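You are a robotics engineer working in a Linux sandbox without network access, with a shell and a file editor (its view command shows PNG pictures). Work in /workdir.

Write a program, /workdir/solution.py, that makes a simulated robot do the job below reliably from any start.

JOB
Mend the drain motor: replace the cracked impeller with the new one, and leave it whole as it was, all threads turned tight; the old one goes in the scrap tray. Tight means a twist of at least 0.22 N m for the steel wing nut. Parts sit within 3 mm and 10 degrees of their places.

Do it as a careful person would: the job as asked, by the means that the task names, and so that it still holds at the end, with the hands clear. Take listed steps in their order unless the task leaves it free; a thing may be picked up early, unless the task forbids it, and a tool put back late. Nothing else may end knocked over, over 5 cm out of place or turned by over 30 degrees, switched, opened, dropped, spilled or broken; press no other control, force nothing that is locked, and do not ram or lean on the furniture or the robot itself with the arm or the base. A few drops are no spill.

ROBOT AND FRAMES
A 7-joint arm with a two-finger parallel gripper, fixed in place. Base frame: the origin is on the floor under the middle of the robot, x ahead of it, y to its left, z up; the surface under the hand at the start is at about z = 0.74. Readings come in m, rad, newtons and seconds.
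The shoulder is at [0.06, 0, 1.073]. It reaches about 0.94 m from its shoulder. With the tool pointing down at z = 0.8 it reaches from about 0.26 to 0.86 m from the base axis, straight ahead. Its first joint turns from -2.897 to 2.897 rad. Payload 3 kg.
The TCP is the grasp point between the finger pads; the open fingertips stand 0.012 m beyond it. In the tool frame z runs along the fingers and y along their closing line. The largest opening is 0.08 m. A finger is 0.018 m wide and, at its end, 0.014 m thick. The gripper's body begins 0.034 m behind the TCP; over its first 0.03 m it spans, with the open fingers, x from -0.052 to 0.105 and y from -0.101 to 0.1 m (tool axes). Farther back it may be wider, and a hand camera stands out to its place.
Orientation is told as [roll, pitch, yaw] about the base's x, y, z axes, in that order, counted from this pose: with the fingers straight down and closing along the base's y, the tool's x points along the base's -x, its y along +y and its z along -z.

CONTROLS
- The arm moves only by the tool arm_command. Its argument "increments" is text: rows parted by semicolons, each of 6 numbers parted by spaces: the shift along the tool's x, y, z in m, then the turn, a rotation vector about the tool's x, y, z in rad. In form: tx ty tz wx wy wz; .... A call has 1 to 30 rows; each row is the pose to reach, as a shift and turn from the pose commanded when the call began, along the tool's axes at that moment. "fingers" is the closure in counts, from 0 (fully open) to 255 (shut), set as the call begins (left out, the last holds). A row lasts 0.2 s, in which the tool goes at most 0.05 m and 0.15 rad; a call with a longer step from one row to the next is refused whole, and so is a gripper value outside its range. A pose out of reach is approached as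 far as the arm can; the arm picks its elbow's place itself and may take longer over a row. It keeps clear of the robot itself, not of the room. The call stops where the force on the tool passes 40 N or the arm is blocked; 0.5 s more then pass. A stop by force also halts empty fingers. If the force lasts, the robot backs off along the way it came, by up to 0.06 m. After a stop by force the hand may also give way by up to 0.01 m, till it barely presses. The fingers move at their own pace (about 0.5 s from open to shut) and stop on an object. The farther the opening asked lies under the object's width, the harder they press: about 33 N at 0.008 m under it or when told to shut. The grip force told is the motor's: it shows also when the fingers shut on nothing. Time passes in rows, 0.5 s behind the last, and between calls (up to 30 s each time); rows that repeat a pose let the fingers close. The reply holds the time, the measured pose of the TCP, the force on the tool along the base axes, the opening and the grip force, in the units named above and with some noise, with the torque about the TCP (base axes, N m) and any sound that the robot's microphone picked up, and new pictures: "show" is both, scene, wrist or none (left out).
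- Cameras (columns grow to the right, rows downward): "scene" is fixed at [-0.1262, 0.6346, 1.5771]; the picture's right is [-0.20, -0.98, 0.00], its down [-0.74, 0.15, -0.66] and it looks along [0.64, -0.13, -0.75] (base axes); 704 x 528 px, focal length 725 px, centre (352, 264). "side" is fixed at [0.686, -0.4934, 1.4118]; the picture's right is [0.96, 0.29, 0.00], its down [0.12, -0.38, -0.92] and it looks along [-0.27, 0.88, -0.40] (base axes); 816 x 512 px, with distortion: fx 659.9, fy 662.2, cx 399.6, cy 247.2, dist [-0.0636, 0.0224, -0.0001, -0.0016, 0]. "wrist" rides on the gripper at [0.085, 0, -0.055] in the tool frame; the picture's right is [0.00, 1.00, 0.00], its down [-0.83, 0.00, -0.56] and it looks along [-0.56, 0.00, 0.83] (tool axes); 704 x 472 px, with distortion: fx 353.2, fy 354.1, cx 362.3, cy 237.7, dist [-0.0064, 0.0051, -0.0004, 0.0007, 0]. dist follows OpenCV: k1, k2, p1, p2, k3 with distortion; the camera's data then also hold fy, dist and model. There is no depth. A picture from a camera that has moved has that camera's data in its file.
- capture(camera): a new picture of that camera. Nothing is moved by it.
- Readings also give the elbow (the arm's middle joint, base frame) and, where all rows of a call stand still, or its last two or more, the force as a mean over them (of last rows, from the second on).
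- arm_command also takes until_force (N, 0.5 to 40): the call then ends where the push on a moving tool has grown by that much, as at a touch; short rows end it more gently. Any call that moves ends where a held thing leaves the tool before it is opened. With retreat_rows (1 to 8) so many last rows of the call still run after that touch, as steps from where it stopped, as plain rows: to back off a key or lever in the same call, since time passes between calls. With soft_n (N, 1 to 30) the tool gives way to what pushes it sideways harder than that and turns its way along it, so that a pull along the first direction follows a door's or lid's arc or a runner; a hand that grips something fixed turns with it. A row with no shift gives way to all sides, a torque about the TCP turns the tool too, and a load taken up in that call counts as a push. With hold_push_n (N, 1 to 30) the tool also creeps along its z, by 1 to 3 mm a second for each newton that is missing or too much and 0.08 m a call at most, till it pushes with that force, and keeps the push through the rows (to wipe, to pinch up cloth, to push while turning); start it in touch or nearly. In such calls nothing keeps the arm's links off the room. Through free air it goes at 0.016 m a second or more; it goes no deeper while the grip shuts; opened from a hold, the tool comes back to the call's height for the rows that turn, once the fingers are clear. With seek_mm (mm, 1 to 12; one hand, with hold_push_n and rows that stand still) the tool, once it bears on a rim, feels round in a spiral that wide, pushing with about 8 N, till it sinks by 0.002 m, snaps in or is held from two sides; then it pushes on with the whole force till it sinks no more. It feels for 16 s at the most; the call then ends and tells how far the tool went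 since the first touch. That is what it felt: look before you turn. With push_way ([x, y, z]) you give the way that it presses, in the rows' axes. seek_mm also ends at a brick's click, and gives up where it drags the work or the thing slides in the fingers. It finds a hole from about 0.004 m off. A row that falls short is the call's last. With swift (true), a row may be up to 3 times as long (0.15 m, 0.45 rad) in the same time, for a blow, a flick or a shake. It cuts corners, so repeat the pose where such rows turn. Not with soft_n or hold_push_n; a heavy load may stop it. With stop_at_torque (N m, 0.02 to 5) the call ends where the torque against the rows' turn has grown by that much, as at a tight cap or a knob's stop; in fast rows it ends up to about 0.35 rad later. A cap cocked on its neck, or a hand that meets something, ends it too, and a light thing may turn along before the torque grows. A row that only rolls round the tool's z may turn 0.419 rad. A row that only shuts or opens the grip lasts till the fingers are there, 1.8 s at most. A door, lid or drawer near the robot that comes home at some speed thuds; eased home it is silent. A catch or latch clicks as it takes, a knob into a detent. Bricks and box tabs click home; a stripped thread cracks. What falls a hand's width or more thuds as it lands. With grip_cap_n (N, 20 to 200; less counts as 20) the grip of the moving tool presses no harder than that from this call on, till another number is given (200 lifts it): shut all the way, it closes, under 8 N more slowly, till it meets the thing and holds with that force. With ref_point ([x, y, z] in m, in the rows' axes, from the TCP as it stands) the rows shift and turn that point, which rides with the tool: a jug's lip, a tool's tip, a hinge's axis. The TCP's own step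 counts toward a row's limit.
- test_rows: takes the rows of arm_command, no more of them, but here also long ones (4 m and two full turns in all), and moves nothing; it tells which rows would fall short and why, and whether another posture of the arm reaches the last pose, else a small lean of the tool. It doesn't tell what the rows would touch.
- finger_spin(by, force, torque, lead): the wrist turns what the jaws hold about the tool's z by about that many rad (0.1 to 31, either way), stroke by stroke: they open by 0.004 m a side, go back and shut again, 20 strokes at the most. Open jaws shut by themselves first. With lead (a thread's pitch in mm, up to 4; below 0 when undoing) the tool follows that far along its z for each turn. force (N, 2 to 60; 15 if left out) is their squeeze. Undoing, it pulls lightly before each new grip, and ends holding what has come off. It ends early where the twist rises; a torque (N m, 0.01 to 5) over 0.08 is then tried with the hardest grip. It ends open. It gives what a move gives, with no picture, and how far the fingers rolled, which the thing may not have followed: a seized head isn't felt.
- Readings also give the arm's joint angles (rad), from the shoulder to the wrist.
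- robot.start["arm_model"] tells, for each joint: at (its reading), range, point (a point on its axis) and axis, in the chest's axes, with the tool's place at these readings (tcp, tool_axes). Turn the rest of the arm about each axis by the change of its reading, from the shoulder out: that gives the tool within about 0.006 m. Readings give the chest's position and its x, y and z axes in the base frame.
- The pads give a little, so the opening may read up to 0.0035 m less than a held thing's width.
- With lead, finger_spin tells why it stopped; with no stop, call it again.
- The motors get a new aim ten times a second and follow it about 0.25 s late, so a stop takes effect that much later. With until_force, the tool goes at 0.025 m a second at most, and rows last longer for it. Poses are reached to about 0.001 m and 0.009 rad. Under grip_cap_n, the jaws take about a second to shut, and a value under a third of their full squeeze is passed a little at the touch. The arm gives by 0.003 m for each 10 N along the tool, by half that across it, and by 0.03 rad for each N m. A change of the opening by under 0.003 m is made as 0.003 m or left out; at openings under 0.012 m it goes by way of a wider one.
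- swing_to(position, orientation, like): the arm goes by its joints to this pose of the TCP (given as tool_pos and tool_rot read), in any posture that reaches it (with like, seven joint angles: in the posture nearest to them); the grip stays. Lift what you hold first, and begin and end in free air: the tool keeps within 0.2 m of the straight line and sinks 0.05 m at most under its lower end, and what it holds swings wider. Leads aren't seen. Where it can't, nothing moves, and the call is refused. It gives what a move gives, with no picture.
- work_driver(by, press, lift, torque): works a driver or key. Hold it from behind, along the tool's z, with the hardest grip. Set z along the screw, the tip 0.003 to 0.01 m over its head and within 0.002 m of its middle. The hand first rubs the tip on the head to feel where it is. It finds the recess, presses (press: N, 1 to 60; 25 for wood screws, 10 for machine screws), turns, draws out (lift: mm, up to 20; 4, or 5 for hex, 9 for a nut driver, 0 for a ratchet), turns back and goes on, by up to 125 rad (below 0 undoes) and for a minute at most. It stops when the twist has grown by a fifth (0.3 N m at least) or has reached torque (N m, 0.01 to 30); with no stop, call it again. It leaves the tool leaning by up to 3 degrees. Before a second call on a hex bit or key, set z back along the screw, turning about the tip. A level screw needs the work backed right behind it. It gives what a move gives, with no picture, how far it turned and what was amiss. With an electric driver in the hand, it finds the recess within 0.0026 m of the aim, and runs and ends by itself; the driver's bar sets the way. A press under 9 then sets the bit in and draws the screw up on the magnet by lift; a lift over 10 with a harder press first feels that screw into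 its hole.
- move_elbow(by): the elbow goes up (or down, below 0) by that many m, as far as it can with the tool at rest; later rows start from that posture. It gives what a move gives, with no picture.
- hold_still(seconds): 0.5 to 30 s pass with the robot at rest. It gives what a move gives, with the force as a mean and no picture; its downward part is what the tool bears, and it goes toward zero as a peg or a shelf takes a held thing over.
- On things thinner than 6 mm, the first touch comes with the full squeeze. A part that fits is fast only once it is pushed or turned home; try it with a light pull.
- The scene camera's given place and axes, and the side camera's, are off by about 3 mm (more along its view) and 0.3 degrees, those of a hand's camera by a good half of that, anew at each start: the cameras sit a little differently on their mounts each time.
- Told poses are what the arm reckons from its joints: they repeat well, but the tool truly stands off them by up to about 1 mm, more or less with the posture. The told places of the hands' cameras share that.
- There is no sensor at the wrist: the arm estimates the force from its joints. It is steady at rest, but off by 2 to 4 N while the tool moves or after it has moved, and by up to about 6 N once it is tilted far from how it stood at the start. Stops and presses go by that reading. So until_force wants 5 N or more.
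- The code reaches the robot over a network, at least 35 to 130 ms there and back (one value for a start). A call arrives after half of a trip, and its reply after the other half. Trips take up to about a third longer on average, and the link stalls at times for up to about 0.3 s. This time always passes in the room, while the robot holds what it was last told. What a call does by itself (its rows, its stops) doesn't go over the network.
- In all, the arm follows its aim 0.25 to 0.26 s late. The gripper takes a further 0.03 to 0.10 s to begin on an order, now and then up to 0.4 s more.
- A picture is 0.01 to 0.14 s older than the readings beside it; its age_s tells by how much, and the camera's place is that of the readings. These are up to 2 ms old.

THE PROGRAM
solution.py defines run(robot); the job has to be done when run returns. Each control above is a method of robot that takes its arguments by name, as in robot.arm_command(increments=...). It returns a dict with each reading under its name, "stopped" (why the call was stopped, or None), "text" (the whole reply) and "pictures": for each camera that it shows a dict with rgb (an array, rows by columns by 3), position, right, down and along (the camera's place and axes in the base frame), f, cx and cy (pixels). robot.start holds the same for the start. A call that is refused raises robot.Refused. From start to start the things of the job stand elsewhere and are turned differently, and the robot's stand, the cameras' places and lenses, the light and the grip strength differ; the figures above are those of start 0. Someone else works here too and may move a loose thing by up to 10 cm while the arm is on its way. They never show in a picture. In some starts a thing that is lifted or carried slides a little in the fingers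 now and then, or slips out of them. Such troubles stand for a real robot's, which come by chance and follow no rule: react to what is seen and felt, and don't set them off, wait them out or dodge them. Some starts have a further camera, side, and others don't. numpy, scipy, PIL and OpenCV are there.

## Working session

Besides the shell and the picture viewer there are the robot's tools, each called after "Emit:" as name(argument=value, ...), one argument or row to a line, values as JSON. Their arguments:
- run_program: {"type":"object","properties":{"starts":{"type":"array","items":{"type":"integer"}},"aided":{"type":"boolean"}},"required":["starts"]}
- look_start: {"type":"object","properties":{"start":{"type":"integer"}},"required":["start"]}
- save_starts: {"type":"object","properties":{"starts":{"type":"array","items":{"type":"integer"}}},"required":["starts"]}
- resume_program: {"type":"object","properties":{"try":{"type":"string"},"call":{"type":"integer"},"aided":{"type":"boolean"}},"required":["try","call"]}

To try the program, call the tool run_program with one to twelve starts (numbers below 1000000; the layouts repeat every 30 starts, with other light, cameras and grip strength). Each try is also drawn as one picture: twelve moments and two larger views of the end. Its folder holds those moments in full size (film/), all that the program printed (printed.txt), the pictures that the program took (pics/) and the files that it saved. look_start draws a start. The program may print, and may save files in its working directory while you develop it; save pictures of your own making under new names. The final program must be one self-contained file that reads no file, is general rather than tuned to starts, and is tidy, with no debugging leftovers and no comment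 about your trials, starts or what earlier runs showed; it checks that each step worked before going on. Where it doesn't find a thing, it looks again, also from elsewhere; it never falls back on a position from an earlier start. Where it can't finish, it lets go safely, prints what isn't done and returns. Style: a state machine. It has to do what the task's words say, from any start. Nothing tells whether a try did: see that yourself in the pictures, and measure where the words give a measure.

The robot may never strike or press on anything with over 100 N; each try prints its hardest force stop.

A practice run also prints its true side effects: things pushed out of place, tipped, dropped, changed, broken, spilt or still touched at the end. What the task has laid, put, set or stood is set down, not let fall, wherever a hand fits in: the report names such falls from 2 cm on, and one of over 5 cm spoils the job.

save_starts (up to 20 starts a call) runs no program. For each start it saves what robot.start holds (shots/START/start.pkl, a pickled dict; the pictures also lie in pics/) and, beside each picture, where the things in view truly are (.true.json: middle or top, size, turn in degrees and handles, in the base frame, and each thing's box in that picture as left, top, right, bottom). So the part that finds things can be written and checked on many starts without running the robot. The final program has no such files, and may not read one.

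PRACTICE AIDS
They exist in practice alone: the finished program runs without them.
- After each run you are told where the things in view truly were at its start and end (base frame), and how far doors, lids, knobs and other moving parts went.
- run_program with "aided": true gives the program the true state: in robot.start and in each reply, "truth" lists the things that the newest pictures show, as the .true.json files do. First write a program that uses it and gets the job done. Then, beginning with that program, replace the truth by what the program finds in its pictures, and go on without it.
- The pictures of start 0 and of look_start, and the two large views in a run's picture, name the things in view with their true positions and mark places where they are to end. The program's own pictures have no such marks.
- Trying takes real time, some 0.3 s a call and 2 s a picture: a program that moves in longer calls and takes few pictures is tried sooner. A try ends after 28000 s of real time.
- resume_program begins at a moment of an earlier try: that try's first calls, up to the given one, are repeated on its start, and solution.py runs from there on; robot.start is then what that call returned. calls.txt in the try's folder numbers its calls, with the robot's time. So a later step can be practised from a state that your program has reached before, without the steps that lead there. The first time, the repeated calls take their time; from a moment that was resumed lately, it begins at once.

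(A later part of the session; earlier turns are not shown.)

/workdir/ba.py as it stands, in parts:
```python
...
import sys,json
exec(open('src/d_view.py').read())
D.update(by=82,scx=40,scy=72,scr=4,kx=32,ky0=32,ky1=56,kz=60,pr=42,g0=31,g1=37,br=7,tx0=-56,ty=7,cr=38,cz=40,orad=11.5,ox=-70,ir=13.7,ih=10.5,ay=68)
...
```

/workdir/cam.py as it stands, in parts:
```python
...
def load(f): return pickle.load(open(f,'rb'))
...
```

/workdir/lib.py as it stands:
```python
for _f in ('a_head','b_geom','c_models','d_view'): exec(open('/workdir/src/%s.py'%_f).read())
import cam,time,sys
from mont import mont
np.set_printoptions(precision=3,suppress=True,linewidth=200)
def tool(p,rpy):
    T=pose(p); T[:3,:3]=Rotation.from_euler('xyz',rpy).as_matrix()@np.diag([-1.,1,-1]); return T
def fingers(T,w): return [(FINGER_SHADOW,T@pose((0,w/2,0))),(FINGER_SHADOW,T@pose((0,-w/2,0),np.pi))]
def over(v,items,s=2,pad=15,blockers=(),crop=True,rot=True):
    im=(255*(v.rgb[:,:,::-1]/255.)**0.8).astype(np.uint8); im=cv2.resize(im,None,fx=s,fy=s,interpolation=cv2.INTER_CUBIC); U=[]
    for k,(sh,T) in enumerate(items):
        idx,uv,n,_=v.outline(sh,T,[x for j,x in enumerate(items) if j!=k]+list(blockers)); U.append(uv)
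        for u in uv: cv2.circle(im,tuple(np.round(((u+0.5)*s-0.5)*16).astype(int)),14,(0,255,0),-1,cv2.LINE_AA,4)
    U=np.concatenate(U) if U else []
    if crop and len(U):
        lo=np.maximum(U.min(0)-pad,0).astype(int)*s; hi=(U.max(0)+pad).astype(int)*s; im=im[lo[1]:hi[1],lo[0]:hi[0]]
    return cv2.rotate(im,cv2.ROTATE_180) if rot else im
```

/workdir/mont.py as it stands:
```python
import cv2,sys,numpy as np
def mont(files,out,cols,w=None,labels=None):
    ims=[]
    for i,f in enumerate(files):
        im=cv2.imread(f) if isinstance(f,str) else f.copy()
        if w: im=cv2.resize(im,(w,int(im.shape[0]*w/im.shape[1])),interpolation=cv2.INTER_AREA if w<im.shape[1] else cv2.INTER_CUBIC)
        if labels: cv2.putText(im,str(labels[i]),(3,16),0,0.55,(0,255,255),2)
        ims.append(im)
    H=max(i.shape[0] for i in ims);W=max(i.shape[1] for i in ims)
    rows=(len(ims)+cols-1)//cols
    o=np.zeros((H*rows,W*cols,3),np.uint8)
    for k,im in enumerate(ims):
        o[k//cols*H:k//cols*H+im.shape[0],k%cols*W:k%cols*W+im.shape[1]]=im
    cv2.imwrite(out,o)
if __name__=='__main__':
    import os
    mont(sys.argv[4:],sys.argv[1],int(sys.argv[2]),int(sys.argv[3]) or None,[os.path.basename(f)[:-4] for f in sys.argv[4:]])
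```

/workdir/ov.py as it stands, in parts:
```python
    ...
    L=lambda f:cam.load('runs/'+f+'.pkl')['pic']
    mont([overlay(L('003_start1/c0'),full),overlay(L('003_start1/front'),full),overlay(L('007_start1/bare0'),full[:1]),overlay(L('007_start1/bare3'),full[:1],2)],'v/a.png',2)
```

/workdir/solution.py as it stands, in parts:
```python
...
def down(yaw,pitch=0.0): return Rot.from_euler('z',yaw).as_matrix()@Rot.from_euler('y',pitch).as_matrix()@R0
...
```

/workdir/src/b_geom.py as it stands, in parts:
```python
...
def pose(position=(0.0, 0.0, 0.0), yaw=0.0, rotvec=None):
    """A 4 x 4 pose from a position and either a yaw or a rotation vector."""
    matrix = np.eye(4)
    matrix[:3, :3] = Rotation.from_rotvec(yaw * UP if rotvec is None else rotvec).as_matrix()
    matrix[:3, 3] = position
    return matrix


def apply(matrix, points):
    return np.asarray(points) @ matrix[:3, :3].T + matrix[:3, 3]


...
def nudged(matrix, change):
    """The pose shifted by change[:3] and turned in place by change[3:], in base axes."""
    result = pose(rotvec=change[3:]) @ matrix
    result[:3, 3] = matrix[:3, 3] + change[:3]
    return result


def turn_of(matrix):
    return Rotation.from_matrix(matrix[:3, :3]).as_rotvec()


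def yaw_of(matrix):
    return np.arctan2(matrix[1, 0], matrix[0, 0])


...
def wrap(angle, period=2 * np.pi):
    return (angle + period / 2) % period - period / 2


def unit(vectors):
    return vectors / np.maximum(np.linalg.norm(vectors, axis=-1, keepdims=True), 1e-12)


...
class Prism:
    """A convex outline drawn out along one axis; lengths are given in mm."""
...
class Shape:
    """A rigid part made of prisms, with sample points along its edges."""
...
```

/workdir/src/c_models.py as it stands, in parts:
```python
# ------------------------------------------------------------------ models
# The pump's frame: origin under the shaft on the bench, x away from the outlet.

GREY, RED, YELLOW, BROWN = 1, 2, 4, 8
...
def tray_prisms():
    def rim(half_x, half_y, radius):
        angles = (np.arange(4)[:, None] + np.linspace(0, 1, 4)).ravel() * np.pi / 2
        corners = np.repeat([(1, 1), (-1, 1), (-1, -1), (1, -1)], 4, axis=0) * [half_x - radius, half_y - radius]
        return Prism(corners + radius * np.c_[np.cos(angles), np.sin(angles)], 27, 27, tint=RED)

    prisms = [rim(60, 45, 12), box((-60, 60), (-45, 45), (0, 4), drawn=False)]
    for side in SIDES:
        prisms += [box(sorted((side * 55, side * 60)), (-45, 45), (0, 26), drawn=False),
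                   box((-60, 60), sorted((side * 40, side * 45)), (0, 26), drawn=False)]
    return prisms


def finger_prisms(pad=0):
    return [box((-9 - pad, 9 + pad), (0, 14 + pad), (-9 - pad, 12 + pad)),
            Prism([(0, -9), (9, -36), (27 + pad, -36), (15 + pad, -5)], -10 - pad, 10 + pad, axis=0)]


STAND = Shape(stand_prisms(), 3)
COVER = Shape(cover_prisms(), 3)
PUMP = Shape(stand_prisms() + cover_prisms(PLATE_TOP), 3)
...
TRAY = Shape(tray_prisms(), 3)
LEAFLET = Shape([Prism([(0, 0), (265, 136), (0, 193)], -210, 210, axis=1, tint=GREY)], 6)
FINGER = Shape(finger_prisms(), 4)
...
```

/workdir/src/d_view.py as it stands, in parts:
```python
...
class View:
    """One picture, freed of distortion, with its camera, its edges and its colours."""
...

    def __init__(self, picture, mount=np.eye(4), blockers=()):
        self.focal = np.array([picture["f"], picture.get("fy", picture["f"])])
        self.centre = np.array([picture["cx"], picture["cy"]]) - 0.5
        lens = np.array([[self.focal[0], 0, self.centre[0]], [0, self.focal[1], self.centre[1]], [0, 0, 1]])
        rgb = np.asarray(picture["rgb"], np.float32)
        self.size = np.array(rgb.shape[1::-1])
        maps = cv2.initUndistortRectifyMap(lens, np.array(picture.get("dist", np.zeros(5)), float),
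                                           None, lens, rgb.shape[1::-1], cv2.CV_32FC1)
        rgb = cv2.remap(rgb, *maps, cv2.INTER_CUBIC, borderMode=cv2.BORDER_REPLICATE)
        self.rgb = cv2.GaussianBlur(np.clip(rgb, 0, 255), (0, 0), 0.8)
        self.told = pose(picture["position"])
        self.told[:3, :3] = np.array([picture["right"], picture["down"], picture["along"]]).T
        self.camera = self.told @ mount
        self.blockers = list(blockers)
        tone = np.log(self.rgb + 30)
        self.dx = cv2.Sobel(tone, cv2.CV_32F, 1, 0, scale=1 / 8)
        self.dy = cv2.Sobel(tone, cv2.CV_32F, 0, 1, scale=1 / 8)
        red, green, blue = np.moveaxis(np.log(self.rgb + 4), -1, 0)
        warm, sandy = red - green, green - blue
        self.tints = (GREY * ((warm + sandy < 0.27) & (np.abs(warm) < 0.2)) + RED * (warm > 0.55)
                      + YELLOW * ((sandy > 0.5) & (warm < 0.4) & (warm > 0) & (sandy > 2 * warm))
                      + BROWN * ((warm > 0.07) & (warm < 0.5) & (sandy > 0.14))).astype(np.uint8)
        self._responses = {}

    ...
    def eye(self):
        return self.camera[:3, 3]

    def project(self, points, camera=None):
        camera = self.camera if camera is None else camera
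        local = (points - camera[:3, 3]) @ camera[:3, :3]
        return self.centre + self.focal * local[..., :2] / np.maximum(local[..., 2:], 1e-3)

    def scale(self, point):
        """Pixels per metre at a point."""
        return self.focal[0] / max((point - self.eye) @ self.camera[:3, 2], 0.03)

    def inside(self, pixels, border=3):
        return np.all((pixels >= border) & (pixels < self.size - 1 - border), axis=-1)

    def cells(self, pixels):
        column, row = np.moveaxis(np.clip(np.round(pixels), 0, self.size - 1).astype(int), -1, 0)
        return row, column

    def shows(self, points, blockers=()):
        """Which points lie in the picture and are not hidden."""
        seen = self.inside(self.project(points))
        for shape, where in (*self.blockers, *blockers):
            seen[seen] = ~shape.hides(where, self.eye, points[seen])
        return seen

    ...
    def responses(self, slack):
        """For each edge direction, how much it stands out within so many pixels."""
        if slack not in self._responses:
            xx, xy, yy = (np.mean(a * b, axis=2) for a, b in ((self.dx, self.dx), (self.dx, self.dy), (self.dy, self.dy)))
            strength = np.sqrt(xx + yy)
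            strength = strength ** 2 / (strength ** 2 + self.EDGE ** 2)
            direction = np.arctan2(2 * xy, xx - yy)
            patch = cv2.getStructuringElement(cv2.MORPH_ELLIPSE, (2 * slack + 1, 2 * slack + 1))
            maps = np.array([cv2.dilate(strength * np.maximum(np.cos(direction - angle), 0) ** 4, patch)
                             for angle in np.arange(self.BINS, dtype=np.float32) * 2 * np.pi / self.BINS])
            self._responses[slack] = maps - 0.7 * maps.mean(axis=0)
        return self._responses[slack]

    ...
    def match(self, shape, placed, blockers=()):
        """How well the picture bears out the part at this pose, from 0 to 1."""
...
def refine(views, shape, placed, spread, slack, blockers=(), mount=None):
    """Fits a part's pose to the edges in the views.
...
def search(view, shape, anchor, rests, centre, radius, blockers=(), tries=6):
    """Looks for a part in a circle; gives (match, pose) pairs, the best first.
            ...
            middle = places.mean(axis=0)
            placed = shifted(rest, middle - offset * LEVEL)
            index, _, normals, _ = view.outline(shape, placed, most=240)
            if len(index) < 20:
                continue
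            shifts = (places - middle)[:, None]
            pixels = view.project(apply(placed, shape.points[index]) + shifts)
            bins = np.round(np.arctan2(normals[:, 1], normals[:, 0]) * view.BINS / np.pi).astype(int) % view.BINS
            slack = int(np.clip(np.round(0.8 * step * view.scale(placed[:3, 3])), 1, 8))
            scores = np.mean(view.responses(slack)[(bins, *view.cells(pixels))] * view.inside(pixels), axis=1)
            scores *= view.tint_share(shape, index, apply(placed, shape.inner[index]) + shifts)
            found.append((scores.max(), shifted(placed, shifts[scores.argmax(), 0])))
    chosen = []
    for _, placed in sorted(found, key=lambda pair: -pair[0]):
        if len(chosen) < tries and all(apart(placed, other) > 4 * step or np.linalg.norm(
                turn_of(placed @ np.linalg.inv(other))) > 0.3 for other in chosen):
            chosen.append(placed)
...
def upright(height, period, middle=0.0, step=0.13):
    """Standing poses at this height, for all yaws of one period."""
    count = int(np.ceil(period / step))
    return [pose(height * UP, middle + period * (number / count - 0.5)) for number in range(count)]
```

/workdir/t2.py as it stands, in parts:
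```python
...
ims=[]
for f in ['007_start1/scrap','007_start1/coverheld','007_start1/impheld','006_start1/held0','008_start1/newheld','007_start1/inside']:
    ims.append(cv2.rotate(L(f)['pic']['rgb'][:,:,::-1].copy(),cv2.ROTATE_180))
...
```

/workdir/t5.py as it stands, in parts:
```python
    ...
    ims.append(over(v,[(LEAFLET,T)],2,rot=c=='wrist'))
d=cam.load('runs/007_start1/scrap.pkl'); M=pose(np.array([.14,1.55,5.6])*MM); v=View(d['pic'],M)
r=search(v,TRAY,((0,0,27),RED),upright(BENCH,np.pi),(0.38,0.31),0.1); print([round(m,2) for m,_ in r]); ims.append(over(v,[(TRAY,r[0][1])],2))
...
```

View /workdir/v/a.png

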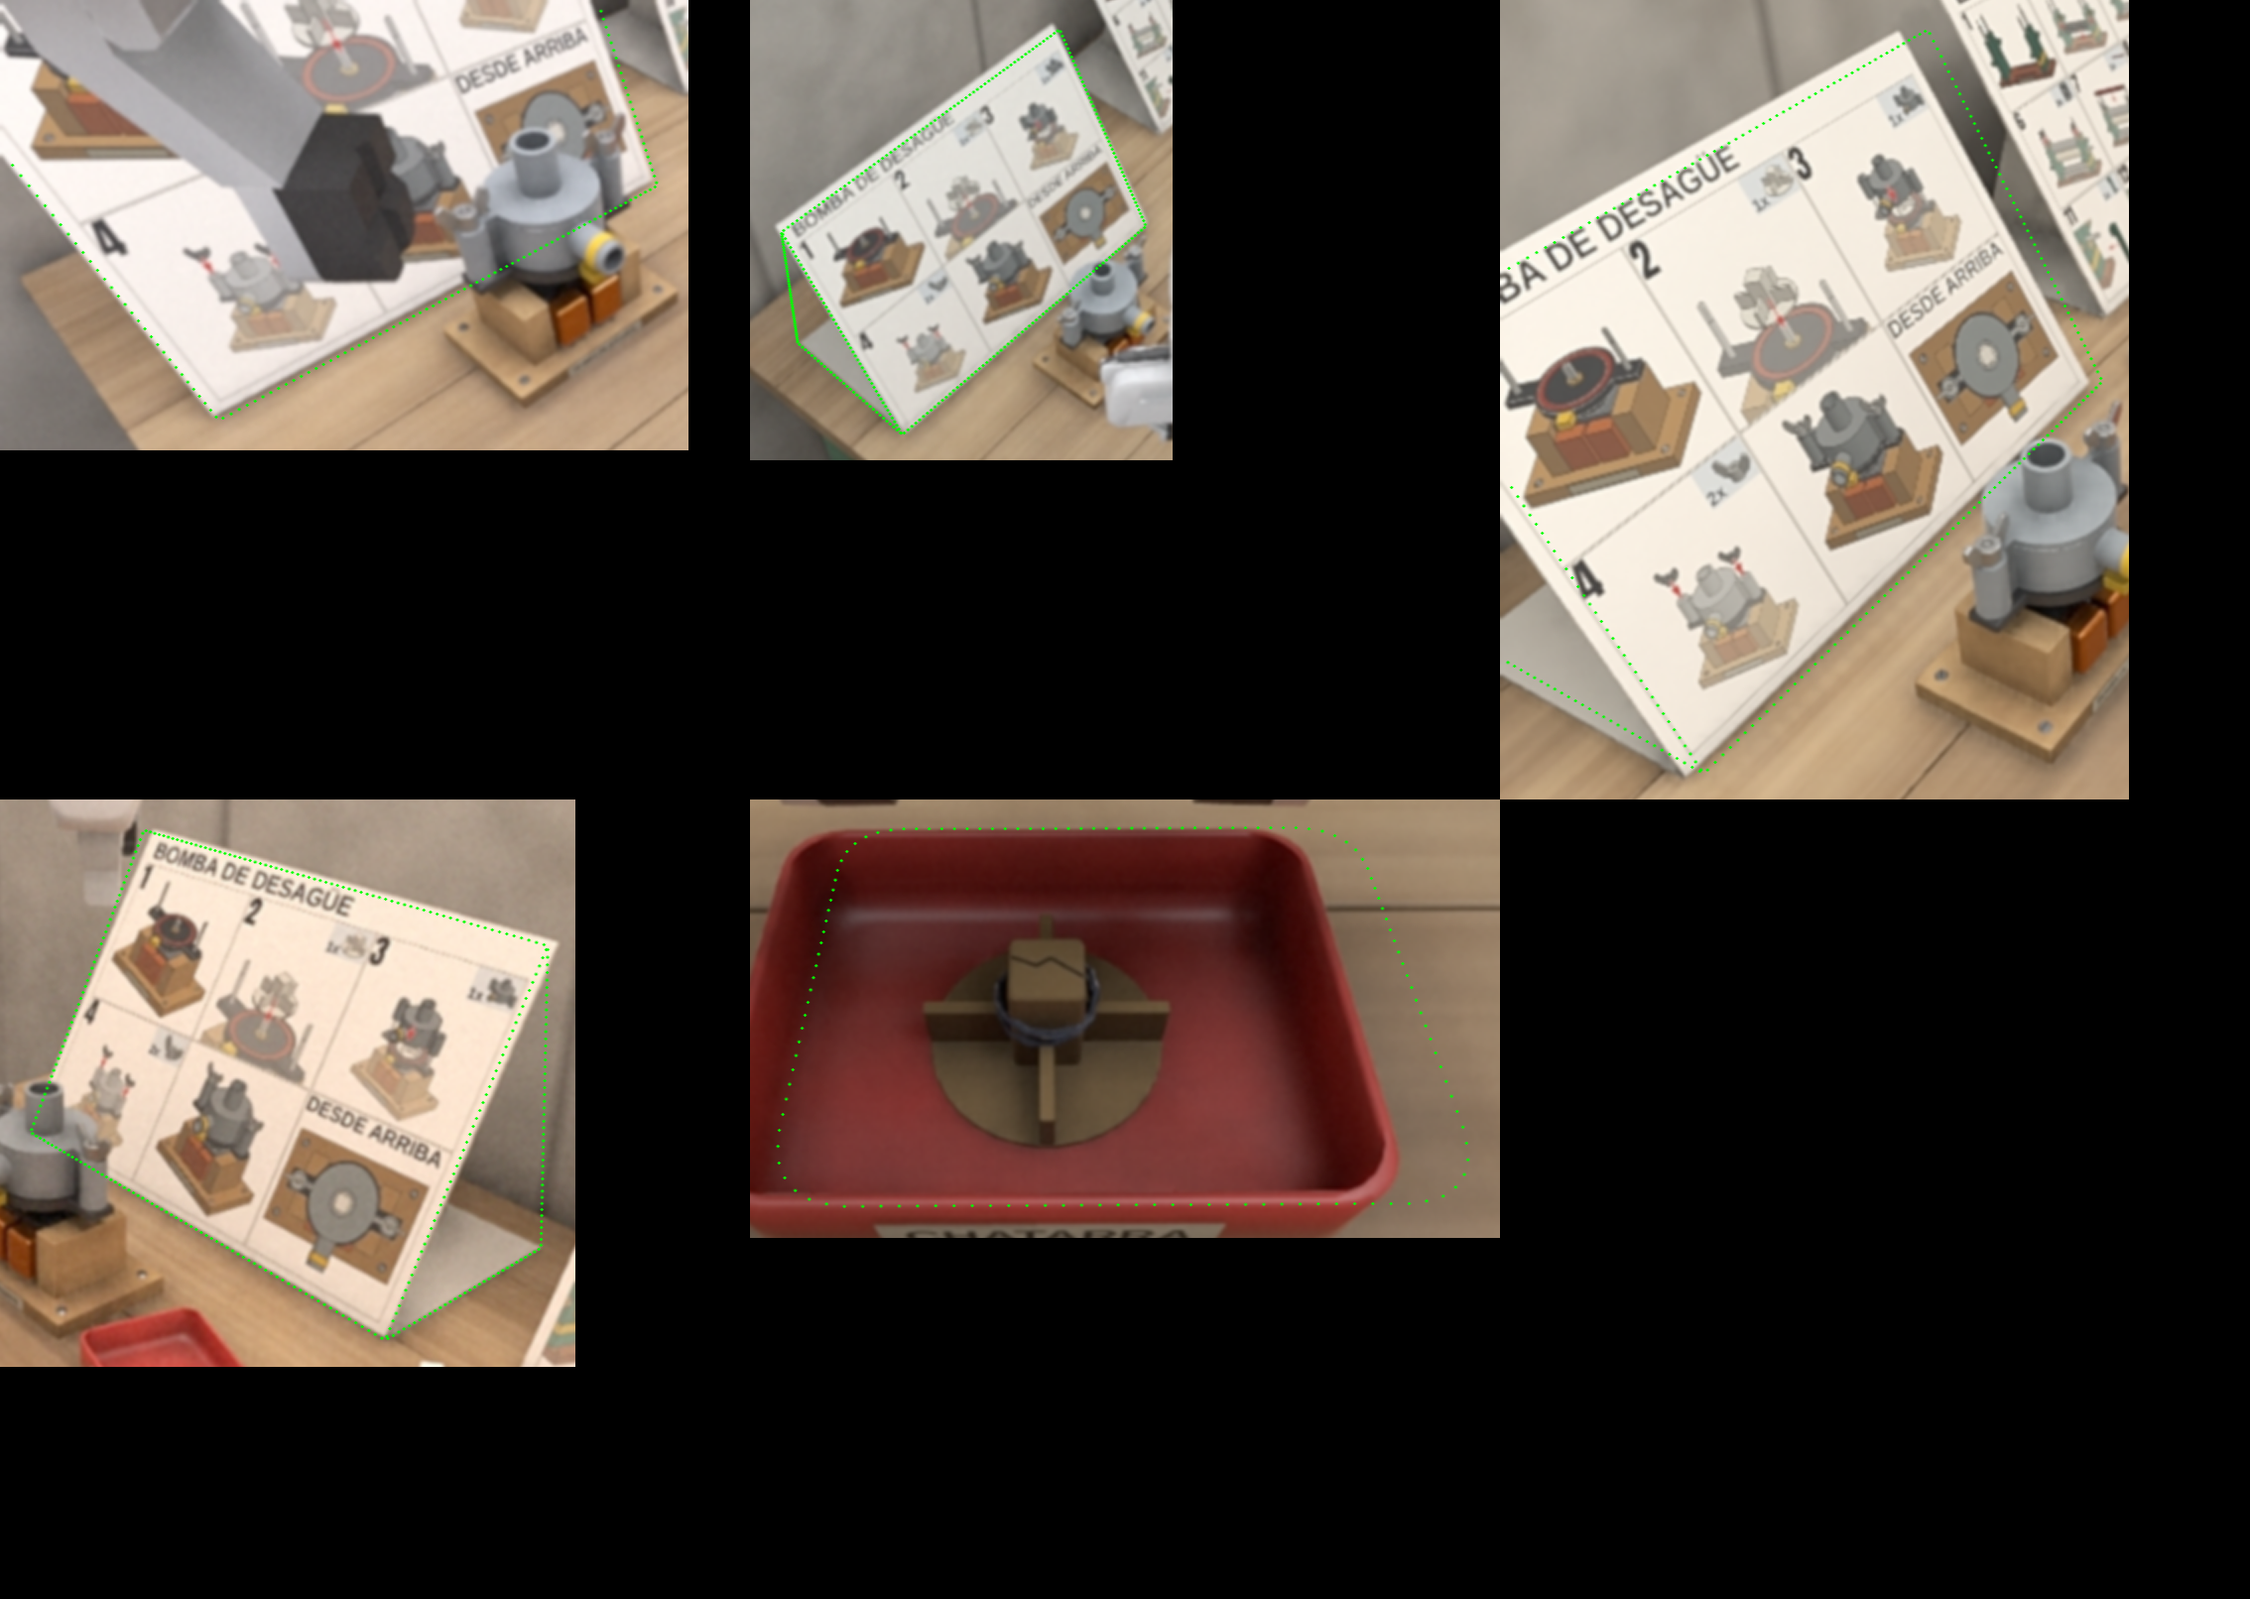

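```bash
cd /workdir && cat > t6.py <<'E'
from lib import *
import itertools
M=pose(np.array([.14,1.55,5.6])*MM)
vs=[]
for f in ['007_start1/scrap','007_start1/inside','003_start1/over','003_start1/imp0','003_start1/c0','006_start1/held0']:
    d=cam.load('runs/'+f+'.pkl'); T=pose(d['p']); T[:3,:3]=d['R']; vs.append(View(d['pic'],M,fingers(T,d['width'])))
T=pose((0.377,0.3155,BENCH),-np.pi/4)
v=vs[0]
# profile across the four sides of the tray, on the level z=28
for z in (0.028,):
  for name,d,o in [('+x',(1,0,0),(0,1,0)),('-x',(-1,0,0),(0,1,0)),('+y',(0,1,0),(1,0,0)),('-y',(0,-1,0),(1,0,0))]:
    r=np.arange(36,68,1.0) if 'y' in name else np.arange(50,68,1.0)
    P=apply(T,r[:,None]*MM*np.array(d)+[0,0,z]+0.03*np.array(o)*('y' in name)); print(name,r[0],v.rgb[v.cells(v.project(P))][:,1].astype(int))
def rim(hx,hy,radius,z):
    angles = (np.arange(4)[:, None] + np.linspace(0, 1, 4)).ravel() * np.pi / 2
    corners = np.repeat([(1, 1), (-1, 1), (-1, -1), (1, -1)], 4, axis=0) * [hx - radius, hy - radius]
    return Prism(corners + radius * np.c_[np.cos(angles), np.sin(angles)], z, z, tint=RED)
res=[]
for hx,hy,z in itertools.product(np.arange(55,61.1,1),np.arange(40,46.1,1),(24,26,28)):
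    sh=Shape([rim(hx,hy,11,z),box((-5,5),(-5,5),(0,1),drawn=False)],3)
    W=refine(vs,sh,T,ON_A_LEVEL,0.003)[0]; res.append((np.mean([x.match(sh,W) for x in vs]).round(2),hx,hy,z,W[:2,3]))
for r in sorted(res,key=lambda r:-r[0])[:8]: print(*r)
res=[]
for top,h in itertools.product(np.arange(132,147,2),(263,265)):
    sh=Shape([Prism([(1, 0), (h, top), (1, 190)], -210, 210, axis=1, tint=GREY)], 6)
    P=pose((0.2612,0.4811,BENCH),np.pi/4)
    W=refine(vs[1:5],sh,P@pose((0.168,0.003,0),-0.03),ON_A_LEVEL,0.008,[(PUMP,P)])[0]; res.append((np.mean([x.match(sh,W,[(PUMP,P)]) for x in vs[1:5]]).round(2),top,h,(np.linalg.inv(P)@W)[:2,3]))
for r in sorted(res,key=lambda r:-r[0])[:5]: print(*r)
E
python3 t6.py
```

```text
+x 50.0 [ 3  3  3  5  4  5 10 12 19 36 51 72 80 81 82 83 86 87]
-x 50.0 [ 8  8 10 11 14 16 20 29 34 50 62 63 64 65 67 69 70 70]
+y 36.0 [ 13  13  13  14  14  16  20  41  43  86 105 109 110 112 113 113 114 114 116 119 120 123 124 125 126 128 128 129 129 129 129 128]
-y 36.0 [41 41 41 40 40 39 40 74 50 35 32 31 33 38 53 60 69 76 81 83 84 84 85 83 85 85 86 87 89 90 91 95]
0.76 58.0 45.0 24 [0.378 0.313]
0.75 57.0 43.0 28 [0.378 0.315]
0.74 58.0 43.0 26 [0.378 0.315]
0.74 58.0 44.0 24 [0.379 0.314]
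0.74 58.0 46.0 28 [0.376 0.315]
0.73 58.0 45.0 28 [0.377 0.316]
0.72 55.0 45.0 24 [0.376 0.315]
0.72 56.0 45.0 24 [0.377 0.315]
0.54 146 263 [0.168 0.003]
0.53 142 263 [0.168 0.002]
0.53 144 263 [0.168 0.002]
0.53 144 265 [0.168 0.002]
0.53 146 265 [0.168 0.002]
```

```bash
cd /workdir && df -h . | tail -1; cat e7.py e8.py; for r in 009 010 011; do echo == $r; grep -v '^   err' runs/${r}_start1/printed.txt | sed 's/q: \[[^]]*\]//; s/fforce/ff/' | cut -c1-330 | tail -14; done; ls runs/009_start1 runs/009_start1/pics
```

```text
/dev/vda        252G  1.8G   80G   3% /
def tq(a,robot,n=4):
    v=[robot.hold_still(seconds=0.5)['wrist_torque'][2] for i in range(n)]
    return 'tz %.3f sd %.3f'%(np.mean(v),np.std(v))
def run(robot):
    a=Arm(robot)
    print(robot.hold_still(seconds=2)['text'])
    print(tq(a,robot,8))
    for k in range(16):
        r=a.roll(0.07,rest=1)
        extra={k:v for k,v in r.items() if 'sound' in k or 'hear' in k}
        t=tq(a,robot)
        n=[t_ for t_ in truth(robot.capture(camera='wrist'),'steel wing nut') if t_['centre'][2]>0.8] if k%2 else []
        print(k,'yaw %.1f'%(np.degrees(r['tool_rot'][2])-180),r['width'],t,[x['yaw'] for x in n],extra)
    a.grip(0.03); print('open',tq(a,robot,8))
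    a.go(a.cp+0.02*Z); a.roll(0.3); print('free +',tq(a,robot,8)); a.roll(-0.3); print('free -',tq(a,robot,8))
    a.roll(0.05); print('free +',tq(a,robot,8)); a.roll(0.05); print('free +',tq(a,robot,8))
def run(robot):
    a=Arm(robot)
    y0=a.yaw
    for k in range(48):
        r=a.roll(0.05,rest=1)
        extra=[l for l in r['text'].split('\n') if 'sound' in l or 'hear' in l or 'crack' in l]
        t=robot.hold_still(seconds=0.5)['wrist_torque'][2]
        n=[t_ for t_ in truth(robot.capture(camera='wrist'),'steel wing nut') if t_['centre'][2]>0.8] if k%3==2 else []
        print(k,'yaw %.1f'%((np.degrees(r['tool_rot'][2]))-180),'lag %.3f'%(r['tool_rot'][2]-a.yaw),r['width'],r['wrist_torque'][2],t,[x['yaw'] for x in n],extra)
== 009
-- turn8 | time_s: 675.4;pos: [0.2212,0.5219,0.8775];rot: [0.0,0.0,0.1];force: [1.6,0.0,-0.1];torque: [-0.19,-0.05,0.12];width: 0.0133;ff: 40.1
-- turn9 | time_s: 682.7;pos: [0.2209,0.5221,0.8765];rot: [0.0,-0.005,0.099];force: [3.7,0.4,0.7];torque: [-0.22,0.26,0.1];width: 0.0133;ff: 39.9
-- turn10 | time_s: 694.4;pos: [0.2208,0.522,0.8765];rot: [-0.003,-0.004,0.101];force: [3.2,-1.6,0.3];torque: [-0.17,-0.08,0.07];width: 0.0133;ff: 40.9
-- turn11 | time_s: 705.8;pos: [0.2206,0.522,0.8758];rot: [0.002,0.002,0.103];force: [-0.1,-0.4,2.6];torque: [-0.11,-0.15,0.3];width: 0.0133;ff: 39.8
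-- turn12 | time_s: 712.6;pos: [0.22,0.5222,0.8758];rot: [0.0,0.005,2.573];force: [-0.2,-0.5,1.1];torque: [0.05,-0.05,0.12];width: 0.0133;ff: 40.0;stopped in row 8: the torque grew by the amount asked; the commanded pose is now the measured one
   truth steel wing nut [([0.036, 0.538, 0.75], -135.0, 0), ([0.221, 0.522, 0.872], -32.0, 0)]
-- hold | time_s: 714.3;pos: [0.22,0.5222,0.8759];rot: [0.0,0.005,2.576];force: [0.6,-0.2,0.9];mean force: [0.22,-0.88,1.39];torque: [0.0,-0.03,0.2];width: 0.0133;ff: 40.3
-- more | time_s: 715.6;pos: [0.2198,0.5224,0.8759];rot: [0.0,0.005,2.525];force: [0.7,0.9,1.6];mean force: [0.64,-0.18,1.7];torque: [-0.12,0.02,0.39];width: 0.0133;ff: 40.1
-- more | time_s: 716.8;pos: [0.2198,0.5225,0.876];rot: [0.0,0.005,2.468];force: [-0.9,-0.6,1.8];mean force: [-0.07,0.24,1.25];torque: [-0.05,-0.09,0.19];width: 0.0133;ff: 40.2
-- more | time_s: 718.0;pos: [0.2199,0.5225,0.8759];rot: [0.0,0.005,2.407];force: [0.6,-0.8,0.5];mean force: [0.96,-0.2,0.23];torque: [-0.09,0.05,0.36];width: 0.0137;ff: 40.0
-- more | time_s: 719.2;pos: [0.22,0.5225,0.8759];rot: [0.0,0.005,2.342];force: [2.4,1.3,0.4];mean force: [1.23,-0.29,0.74];torque: [-0.16,-0.01,0.12];width: 0.0137;ff: 40.1
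-- more | time_s: 720.5;pos: [0.2199,0.5226,0.8759];rot: [0.0,0.005,2.283];force: [0.8,1.3,0.3];mean force: [-0.23,-0.54,0.66];torque: [-0.11,-0.16,0.27];width: 0.0137;ff: 39.8
-- more | time_s: 721.7;pos: [0.2199,0.5227,0.8759];rot: [0.0,0.005,2.22];force: [1.7,1.5,0.8];mean force: [1.03,0.41,1.22];torque: [-0.14,0.05,0.17];width: 0.0141;ff: 40.3
   truth steel wing nut [([0.036, 0.538, 0.75], -135.0, 0), ([0.221, 0.522, 0.872], -34.0, 0)]
== 010
7 yaw -64.0 0.0141 tz 0.162 sd 0.031 [-35.0] {}
8 yaw -67.9 0.0141 tz 0.265 sd 0.046 [] {}
9 yaw -71.8 0.0141 tz 0.338 sd 0.037 [-42.0] {}
10 yaw -75.7 0.0141 tz 0.250 sd 0.076 [] {}
11 yaw -79.4 0.0141 tz 0.338 sd 0.106 [-49.0] {}
12 yaw -83.4 0.0141 tz 0.380 sd 0.089 [] {}
13 yaw -87.5 0.0141 tz 0.738 sd 0.109 [-57.0] {}
14 yaw -91.3 0.0141 tz 0.627 sd 0.105 [] {}
15 yaw -95.3 0.0141 tz 0.613 sd 0.095 [-65.0] {}
open tz 0.106 sd 0.010
free + tz 0.230 sd 0.012
free - tz -0.004 sd 0.009
free + tz -0.054 sd 0.007
free + tz -0.080 sd 0.017
== 011
34 yaw -130.2 lag 0.046 0.0148 1.43 1.23 [] []
35 yaw -132.9 lag 0.049 0.0156 1.31 1.14 [-98.0] []
36 yaw -135.7 lag 0.050 0.016 1.28 1.11 [] []
37 yaw -138.4 lag 0.053 0.0163 1.37 1.19 [] []
38 yaw -141.5 lag 0.049 0.0167 1.39 1.17 [-105.0] []
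39 yaw -144.1 lag 0.053 0.0167 1.46 1.24 [] []
40 yaw -146.8 lag 0.057 0.0171 1.55 1.31 [] []
41 yaw -149.7 lag 0.056 0.0175 1.49 1.27 [-111.0] []
42 yaw -152.5 lag 0.057 0.0179 1.4 1.17 [] []
43 yaw -155.4 lag 0.056 0.0182 1.59 1.36 [] []
44 yaw -158.1 lag 0.059 0.0186 1.51 1.28 [-118.0] []
45 yaw -161.1 lag 0.057 0.019 1.64 1.4 [] []
46 yaw -163.6 lag 0.063 0.019 1.58 1.33 [] []
47 yaw -166.3 lag 0.066 0.0194 1.67 1.35 [-124.0] []
runs/009_start1:
calls.txt
film
film.png
nuton.pkl
nutover.pkl
nuttight.pkl
nuttight2.pkl
pics
printed.txt
solution.py

runs/009_start1/pics:
381_wrist.json
381_wrist.png
392_wrist.json
392_wrist.png
408_wrist.json
408_wrist.png
454_wrist.json
454_wrist.png
463_wrist.json
463_wrist.png
```

```bash
cd /workdir && python3 - <<'E'
import re
s=open('src/c_models.py').read()
s=s.replace("prisms = [rim(60, 45, 12), box((-60, 60), (-45, 45), (0, 4), drawn=False)]","prisms = [rim(58.3, 43.5, 11), box((-58, 58), (-43, 43), (0, 4), drawn=False)]")
s=s.replace("box(sorted((side * 55, side * 60)), (-45, 45), (0, 26), drawn=False)","box(sorted((side * 55, side * 59)), (-44, 44), (0, 26), drawn=False)")
s=s.replace("box((-60, 60), sorted((side * 40, side * 45)), (0, 26), drawn=False)","box((-59, 59), sorted((side * 40, side * 44)), (0, 26), drawn=False)")
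a=s.index('def finger_prisms'); b=s.index('STAND =')
s=s[:a]+'''def finger_prisms(pad=0):
    return [box((-9 - pad, 9 + pad), (0, 14 + pad), (-12 - pad, 9 + pad)),
            Prism([(0, 9), (15 + pad, 5), (27 + pad, 36), (9, 36)], -10 - pad, 10 + pad, axis=0)]


'''+s[b:]
a=s.index('LEAFLET =')
s=s[:a]+'''LEAFLET = Shape([Prism([(0, 0), (265, 139), (0, 193)], -210, 210, axis=1)], 20)
FINGER = Shape(finger_prisms(), 20)
FINGER_SHADOW = Shape(finger_prisms(1), 20)
HAND = Shape([box((-21, 21), (-103, 103), (34, 60)), box((-32, 32), (-103, 103), (50, 125)),
              box((30, 52), (-17, 17), (45, 85)), box((-105, -68), (-13, 13), (42, 83)),
              box((-90, -30), (-13, 13), (70, 105)), box((-40, 40), (0, 90), (115, 150)), rod(48, 105, 260)], 20)


def fingers_at(hand, opening, shape=FINGER):
    return [(shape, hand @ pose(yaw=turn) @ pose((0, opening / 2, 0))) for turn in (0, np.pi)]
'''
s=s.replace("# The pump's frame: origin under the shaft on the bench, x away from the outlet.","# The pump's frame has its origin on the bench under the shaft, and x away from the outlet.\n# The hand's frame has its origin at the TCP, z up the wrist and x away from the camera.")
open('src/c_models.py','w').write(s)
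s=open('src/d_view.py').read()
s=s.replace("""            patch = cv2.getStructuringElement(cv2.MORPH_ELLIPSE, (2 * slack + 1, 2 * slack + 1))
""","""            patch = np.ones((2 * slack + 1, 2 * slack + 1), np.uint8)
""")
s=s.replace("slack = int(np.clip(np.round(0.8 * step * view.scale(placed[:3, 3])), 1, 8))","slack = int(np.ceil(1.5 ** np.round(np.log(0.7 * step * view.scale(placed[:3, 3])) / np.log(1.5))))")
s=s.replace("def __init__(self, picture, mount=np.eye(4), blockers=()):","def __init__(self, picture, mount=np.eye(4), blockers=(), frame=np.eye(4)):")
s=s.replace("""        self.told = pose(picture["position"])
        self.told[:3, :3] = np.array([picture["right"], picture["down"], picture["along"]]).T
""","""        told = pose(picture["position"])
        told[:3, :3] = np.array([picture["right"], picture["down"], picture["along"]]).T
        self.told = np.linalg.inv(frame) @ told
""")
s=s.replace("""    def shows(self, points, blockers=()):""","""    def tinted(self, points, tint):
        \"\"\"Which points are in the picture at a spot of this colour.\"\"\"
        pixels = self.project(points)
        return self.inside(pixels) & (self.tints[self.cells(pixels)] & tint > 0)

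    def shows(self, points, blockers=()):""")
s+='''

def find_leaflets(views, pump):
    """The leaflets behind the pump, by the long edges where the bench turns white."""
    step = 3 * MM
    depths, widths = np.arange(0.06, 0.33, step), np.arange(-0.8, 0.5, step)
    points = apply(pump, np.stack(np.meshgrid(depths, widths, [0.0], indexing="ij"), axis=-1)[:, :, 0])
    before, behind = (points + pump[:3, 0] * shift for shift in (-7 * MM, 5 * MM))
    edge = np.any([view.tinted(before, BROWN) & view.tinted(behind, GREY) for view in views], axis=0)
    bench = np.any([view.tinted(behind, BROWN) for view in views], axis=0)
    evidence = np.float32(np.where(edge, 1.0, -0.5 * bench))
    length = int((LEAFLET.high[1] - LEAFLET.low[1]) / step)
    leaflets = []
    for _ in range(2):
        lines = []
        for yaw in np.radians(np.arange(-10, 10.5, 1.0)):
            line = np.zeros((2 * int(length * 0.1) + 1, length), np.float32)
            across = np.arange(length)
            line[len(line) // 2 - np.round(np.tan(yaw) * (across - length // 2)).astype(int), across] = 1 / length
            support = cv2.filter2D(evidence, -1, line, borderType=cv2.BORDER_CONSTANT)
            support = cv2.blur(support, (1, 3))
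            row, column = np.unravel_index(support.argmax(), support.shape)
            lines.append((support[row, column], depths[row], widths[column], yaw))
        support, depth, width, yaw = max(lines)
        if support > 0.15:
            leaflets.append((LEAFLET, pump @ pose((depth, width, 0), yaw)))
            evidence[:, np.abs(widths - width) < LEAFLET.high[1]] = -0.2
    return leaflets
'''
open('src/d_view.py','w').write(s)
E
cat > src/e_arm.py <<'E'


# --------------------------------------------------------------------- arm

class Trouble(Exception):
    """A step did not work out."""


class Arm:
    """Moves the hand by poses and keeps track of the pose that was last commanded."""

    TOOL_AXES = np.array([-1.0, 1.0, -1.0])
    ROW_SHIFT, ROW_TURN, MOST_ROWS = 0.04, 0.14, 30
    REACH = (0.3, 0.775)
    ROLL_MARGIN = 0.45

    def __init__(self, robot):
        self.robot = robot
        model = robot.start["arm_model"]
        self.shoulder = np.add(robot.start["chest position"], model["point"][0])
        self.roll_middle = np.mean(model["range"][6])
        self.roll_room = np.ptp(model["range"][6]) / 2 - self.ROLL_MARGIN
        self.read(robot.start)
        self.aim = self.hand
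        self.opening = self.width

    def read(self, reply):
        self.reply = reply
        self.hand = pose(reply["tool_pos"], rotvec=Rotation.from_euler("xyz", reply["tool_rot"]).as_rotvec())
        self.width = reply["width"]
        return reply

    def azimuth(self, hand):
        return np.arctan2(*(hand[:3, 3] - self.shoulder)[1::-1])

    def easy_yaw(self, hand):
        """The yaw at which the wrist joint is in the middle of its range at this place."""
        return self.azimuth(hand) - self.roll_middle

    def roll_off(self, hand):
        return wrap(yaw_of(hand) - self.easy_yaw(hand))

    def reaches(self, hand):
        wrist = hand[:3, 3] + 0.2 * hand[:3, 2] - self.shoulder
        reach = np.hypot(np.linalg.norm(wrist[:2]), 0.7 * wrist[2])
        return self.REACH[0] < reach < self.REACH[1] and abs(self.roll_off(hand)) < self.roll_room

    def line(self, start, end, shift=ROW_SHIFT, turn=ROW_TURN):
        """Poses along a straight move, turning the way that the wrist joint allows."""
        swing = wrap(self.azimuth(end) - self.azimuth(start)) + self.roll_off(end) - self.roll_off(start)
        lean = turn_of(np.linalg.inv(pose(yaw=swing) @ start) @ end)
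        way = end[:3, 3] - start[:3, 3]
        count = int(max(1, np.ceil(np.linalg.norm(way) / shift), np.ceil((abs(swing) + np.linalg.norm(lean)) / turn)))
        return [nudged(start, share * np.r_[way, swing * UP]) @ pose(rotvec=share * lean)
                for share in np.arange(1, count + 1) / count]

    def follow(self, poses, opening=None, **options):
        """Runs through the poses; tells whether something stopped the move."""
        if opening is not None:
            self.opening = opening
            options["fingers"] = int(round(255 * (1 - opening / 0.08)))
        while poses:
            back, rows = np.linalg.inv(self.aim), []
            for target in poses[:self.MOST_ROWS]:
                step = back @ target
                rows.append(np.r_[step[:3, 3], turn_of(step)] * np.tile(self.TOOL_AXES, 2))
                if np.linalg.norm(rows[-1][3:]) > 2.7:
                    break
            text = "; ".join(" ".join(f"{value:.6f}" for value in row) for row in rows)
            stopped = self.read(self.robot.arm_command(increments=text, **options))["stopped"]
            self.aim = self.hand if stopped or "hold_push_n" in options else poses[len(rows) - 1]
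            if stopped:
                return True
            poses = poses[len(rows):]
        return False

    def move(self, *targets, opening=None):
        """Moves through free air by way of the targets."""
        poses = []
        for start, end in zip((self.aim, *targets), targets):
            poses += self.line(start, end) + [end]
        stopped = self.follow(poses, opening)
        error = np.r_[self.hand[:3, 3] - self.aim[:3, 3], turn_of(self.hand @ np.linalg.inv(self.aim))]
        if stopped or np.linalg.norm(error[:3]) > 5 * MM or np.linalg.norm(error[3:]) > 0.05:
            self.aim = self.hand
            raise Trouble(f"the hand did not arrive ({self.reply['stopped']})")
        self.aim = nudged(self.aim, 0.4 * error)

    def feel(self, target, force=6):
        """Moves slowly towards the target; tells whether the hand touched something."""
        return self.follow(self.line(self.aim, target, shift=4 * MM), until_force=force)

    def seek(self, force):
        """Feels round for the way down."""
        way = self.aim[:3, :3].T @ -UP * self.TOOL_AXES
        self.follow([self.aim] * 5, hold_push_n=force, seek_mm=4, push_way=[float(value) for value in way])

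    def grip(self, opening):
        self.follow([self.aim], opening)

    def twist(self):
        """The torque about the upright that the resting hand bears."""
        return np.mean([self.read(self.robot.hold_still(seconds=0.5))["wrist_torque"][2] for _ in range(2)])

    def raise_elbow(self):
        """Brings the elbow back up where it has drifted to one side."""
        aside = np.cross(unit((self.hand[:3, 3] - self.shoulder) * LEVEL), self.reply["elbow"] - self.shoulder)[2]
        if abs(aside) > 0.12:
            self.read(self.robot.move_elbow(by=0.3))

    def picture(self):
        self.follow([self.aim], show="wrist")
        return self.reply["pictures"]["wrist"]
E
cat > src/x_survey.py <<'E'


def run(robot):
    import pickle
    arm = Arm(robot)
    def look(mount=np.eye(4)):
        pic = arm.picture(); log.append((pic, arm.hand, arm.width))
        return View(pic, mount, fingers_at(arm.hand, arm.width, FINGER_SHADOW))
    log = []
    anchor = ((-60, 0, 106), YELLOW)
    found = []
    for name, pic in robot.start["pictures"].items():
        found += search(View(pic), PUMP, anchor, upright(BENCH, 2 * np.pi), arm.shoulder, 0.9)[:1]
    m, pump = max(found, key=lambda p: p[0])
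    up = arm.aim.copy(); up[2, 3] = 1.15
    arm.move(up, pump @ pose((-0.17, 0, 0.41)))
    views = [look()]
    m2, pump = search(views[0], PUMP, anchor, upright(BENCH, 2 * np.pi), pump[:3, 3], 0.15)[0]
    arm.raise_elbow()
    for off, h in ((-2.0, 0.30), (0, 0.22), (2.0, 0.22)):
        arm.move(pose(pump[:3, 3] + h * UP, arm.easy_yaw(pump) + off))
        views.append(look()); print(np.round(arm.reply['joint angles'], 2), arm.reply['elbow'])
    pump2, mount = refine(views, PUMP, pump, ON_A_LEVEL, 0.008, mount=np.eye(4))
    print('%.2f %.2f' % (m, m2), pump2[:2, 3].round(4), np.degrees(yaw_of(pump2)).round(2), (mount[:3, 3] / MM).round(1), turn_of(mount).round(4), [round(float(v.match(PUMP, pump2)), 2) for v in views])
    pickle.dump(dict(log=log, start=robot.start, pump=pump2, mount=mount), open('survey.pkl', 'wb'))
E
cat src/{a_head,b_geom,c_models,d_view,e_arm,x_survey}.py > solution.py
```

```text
(no output)
```

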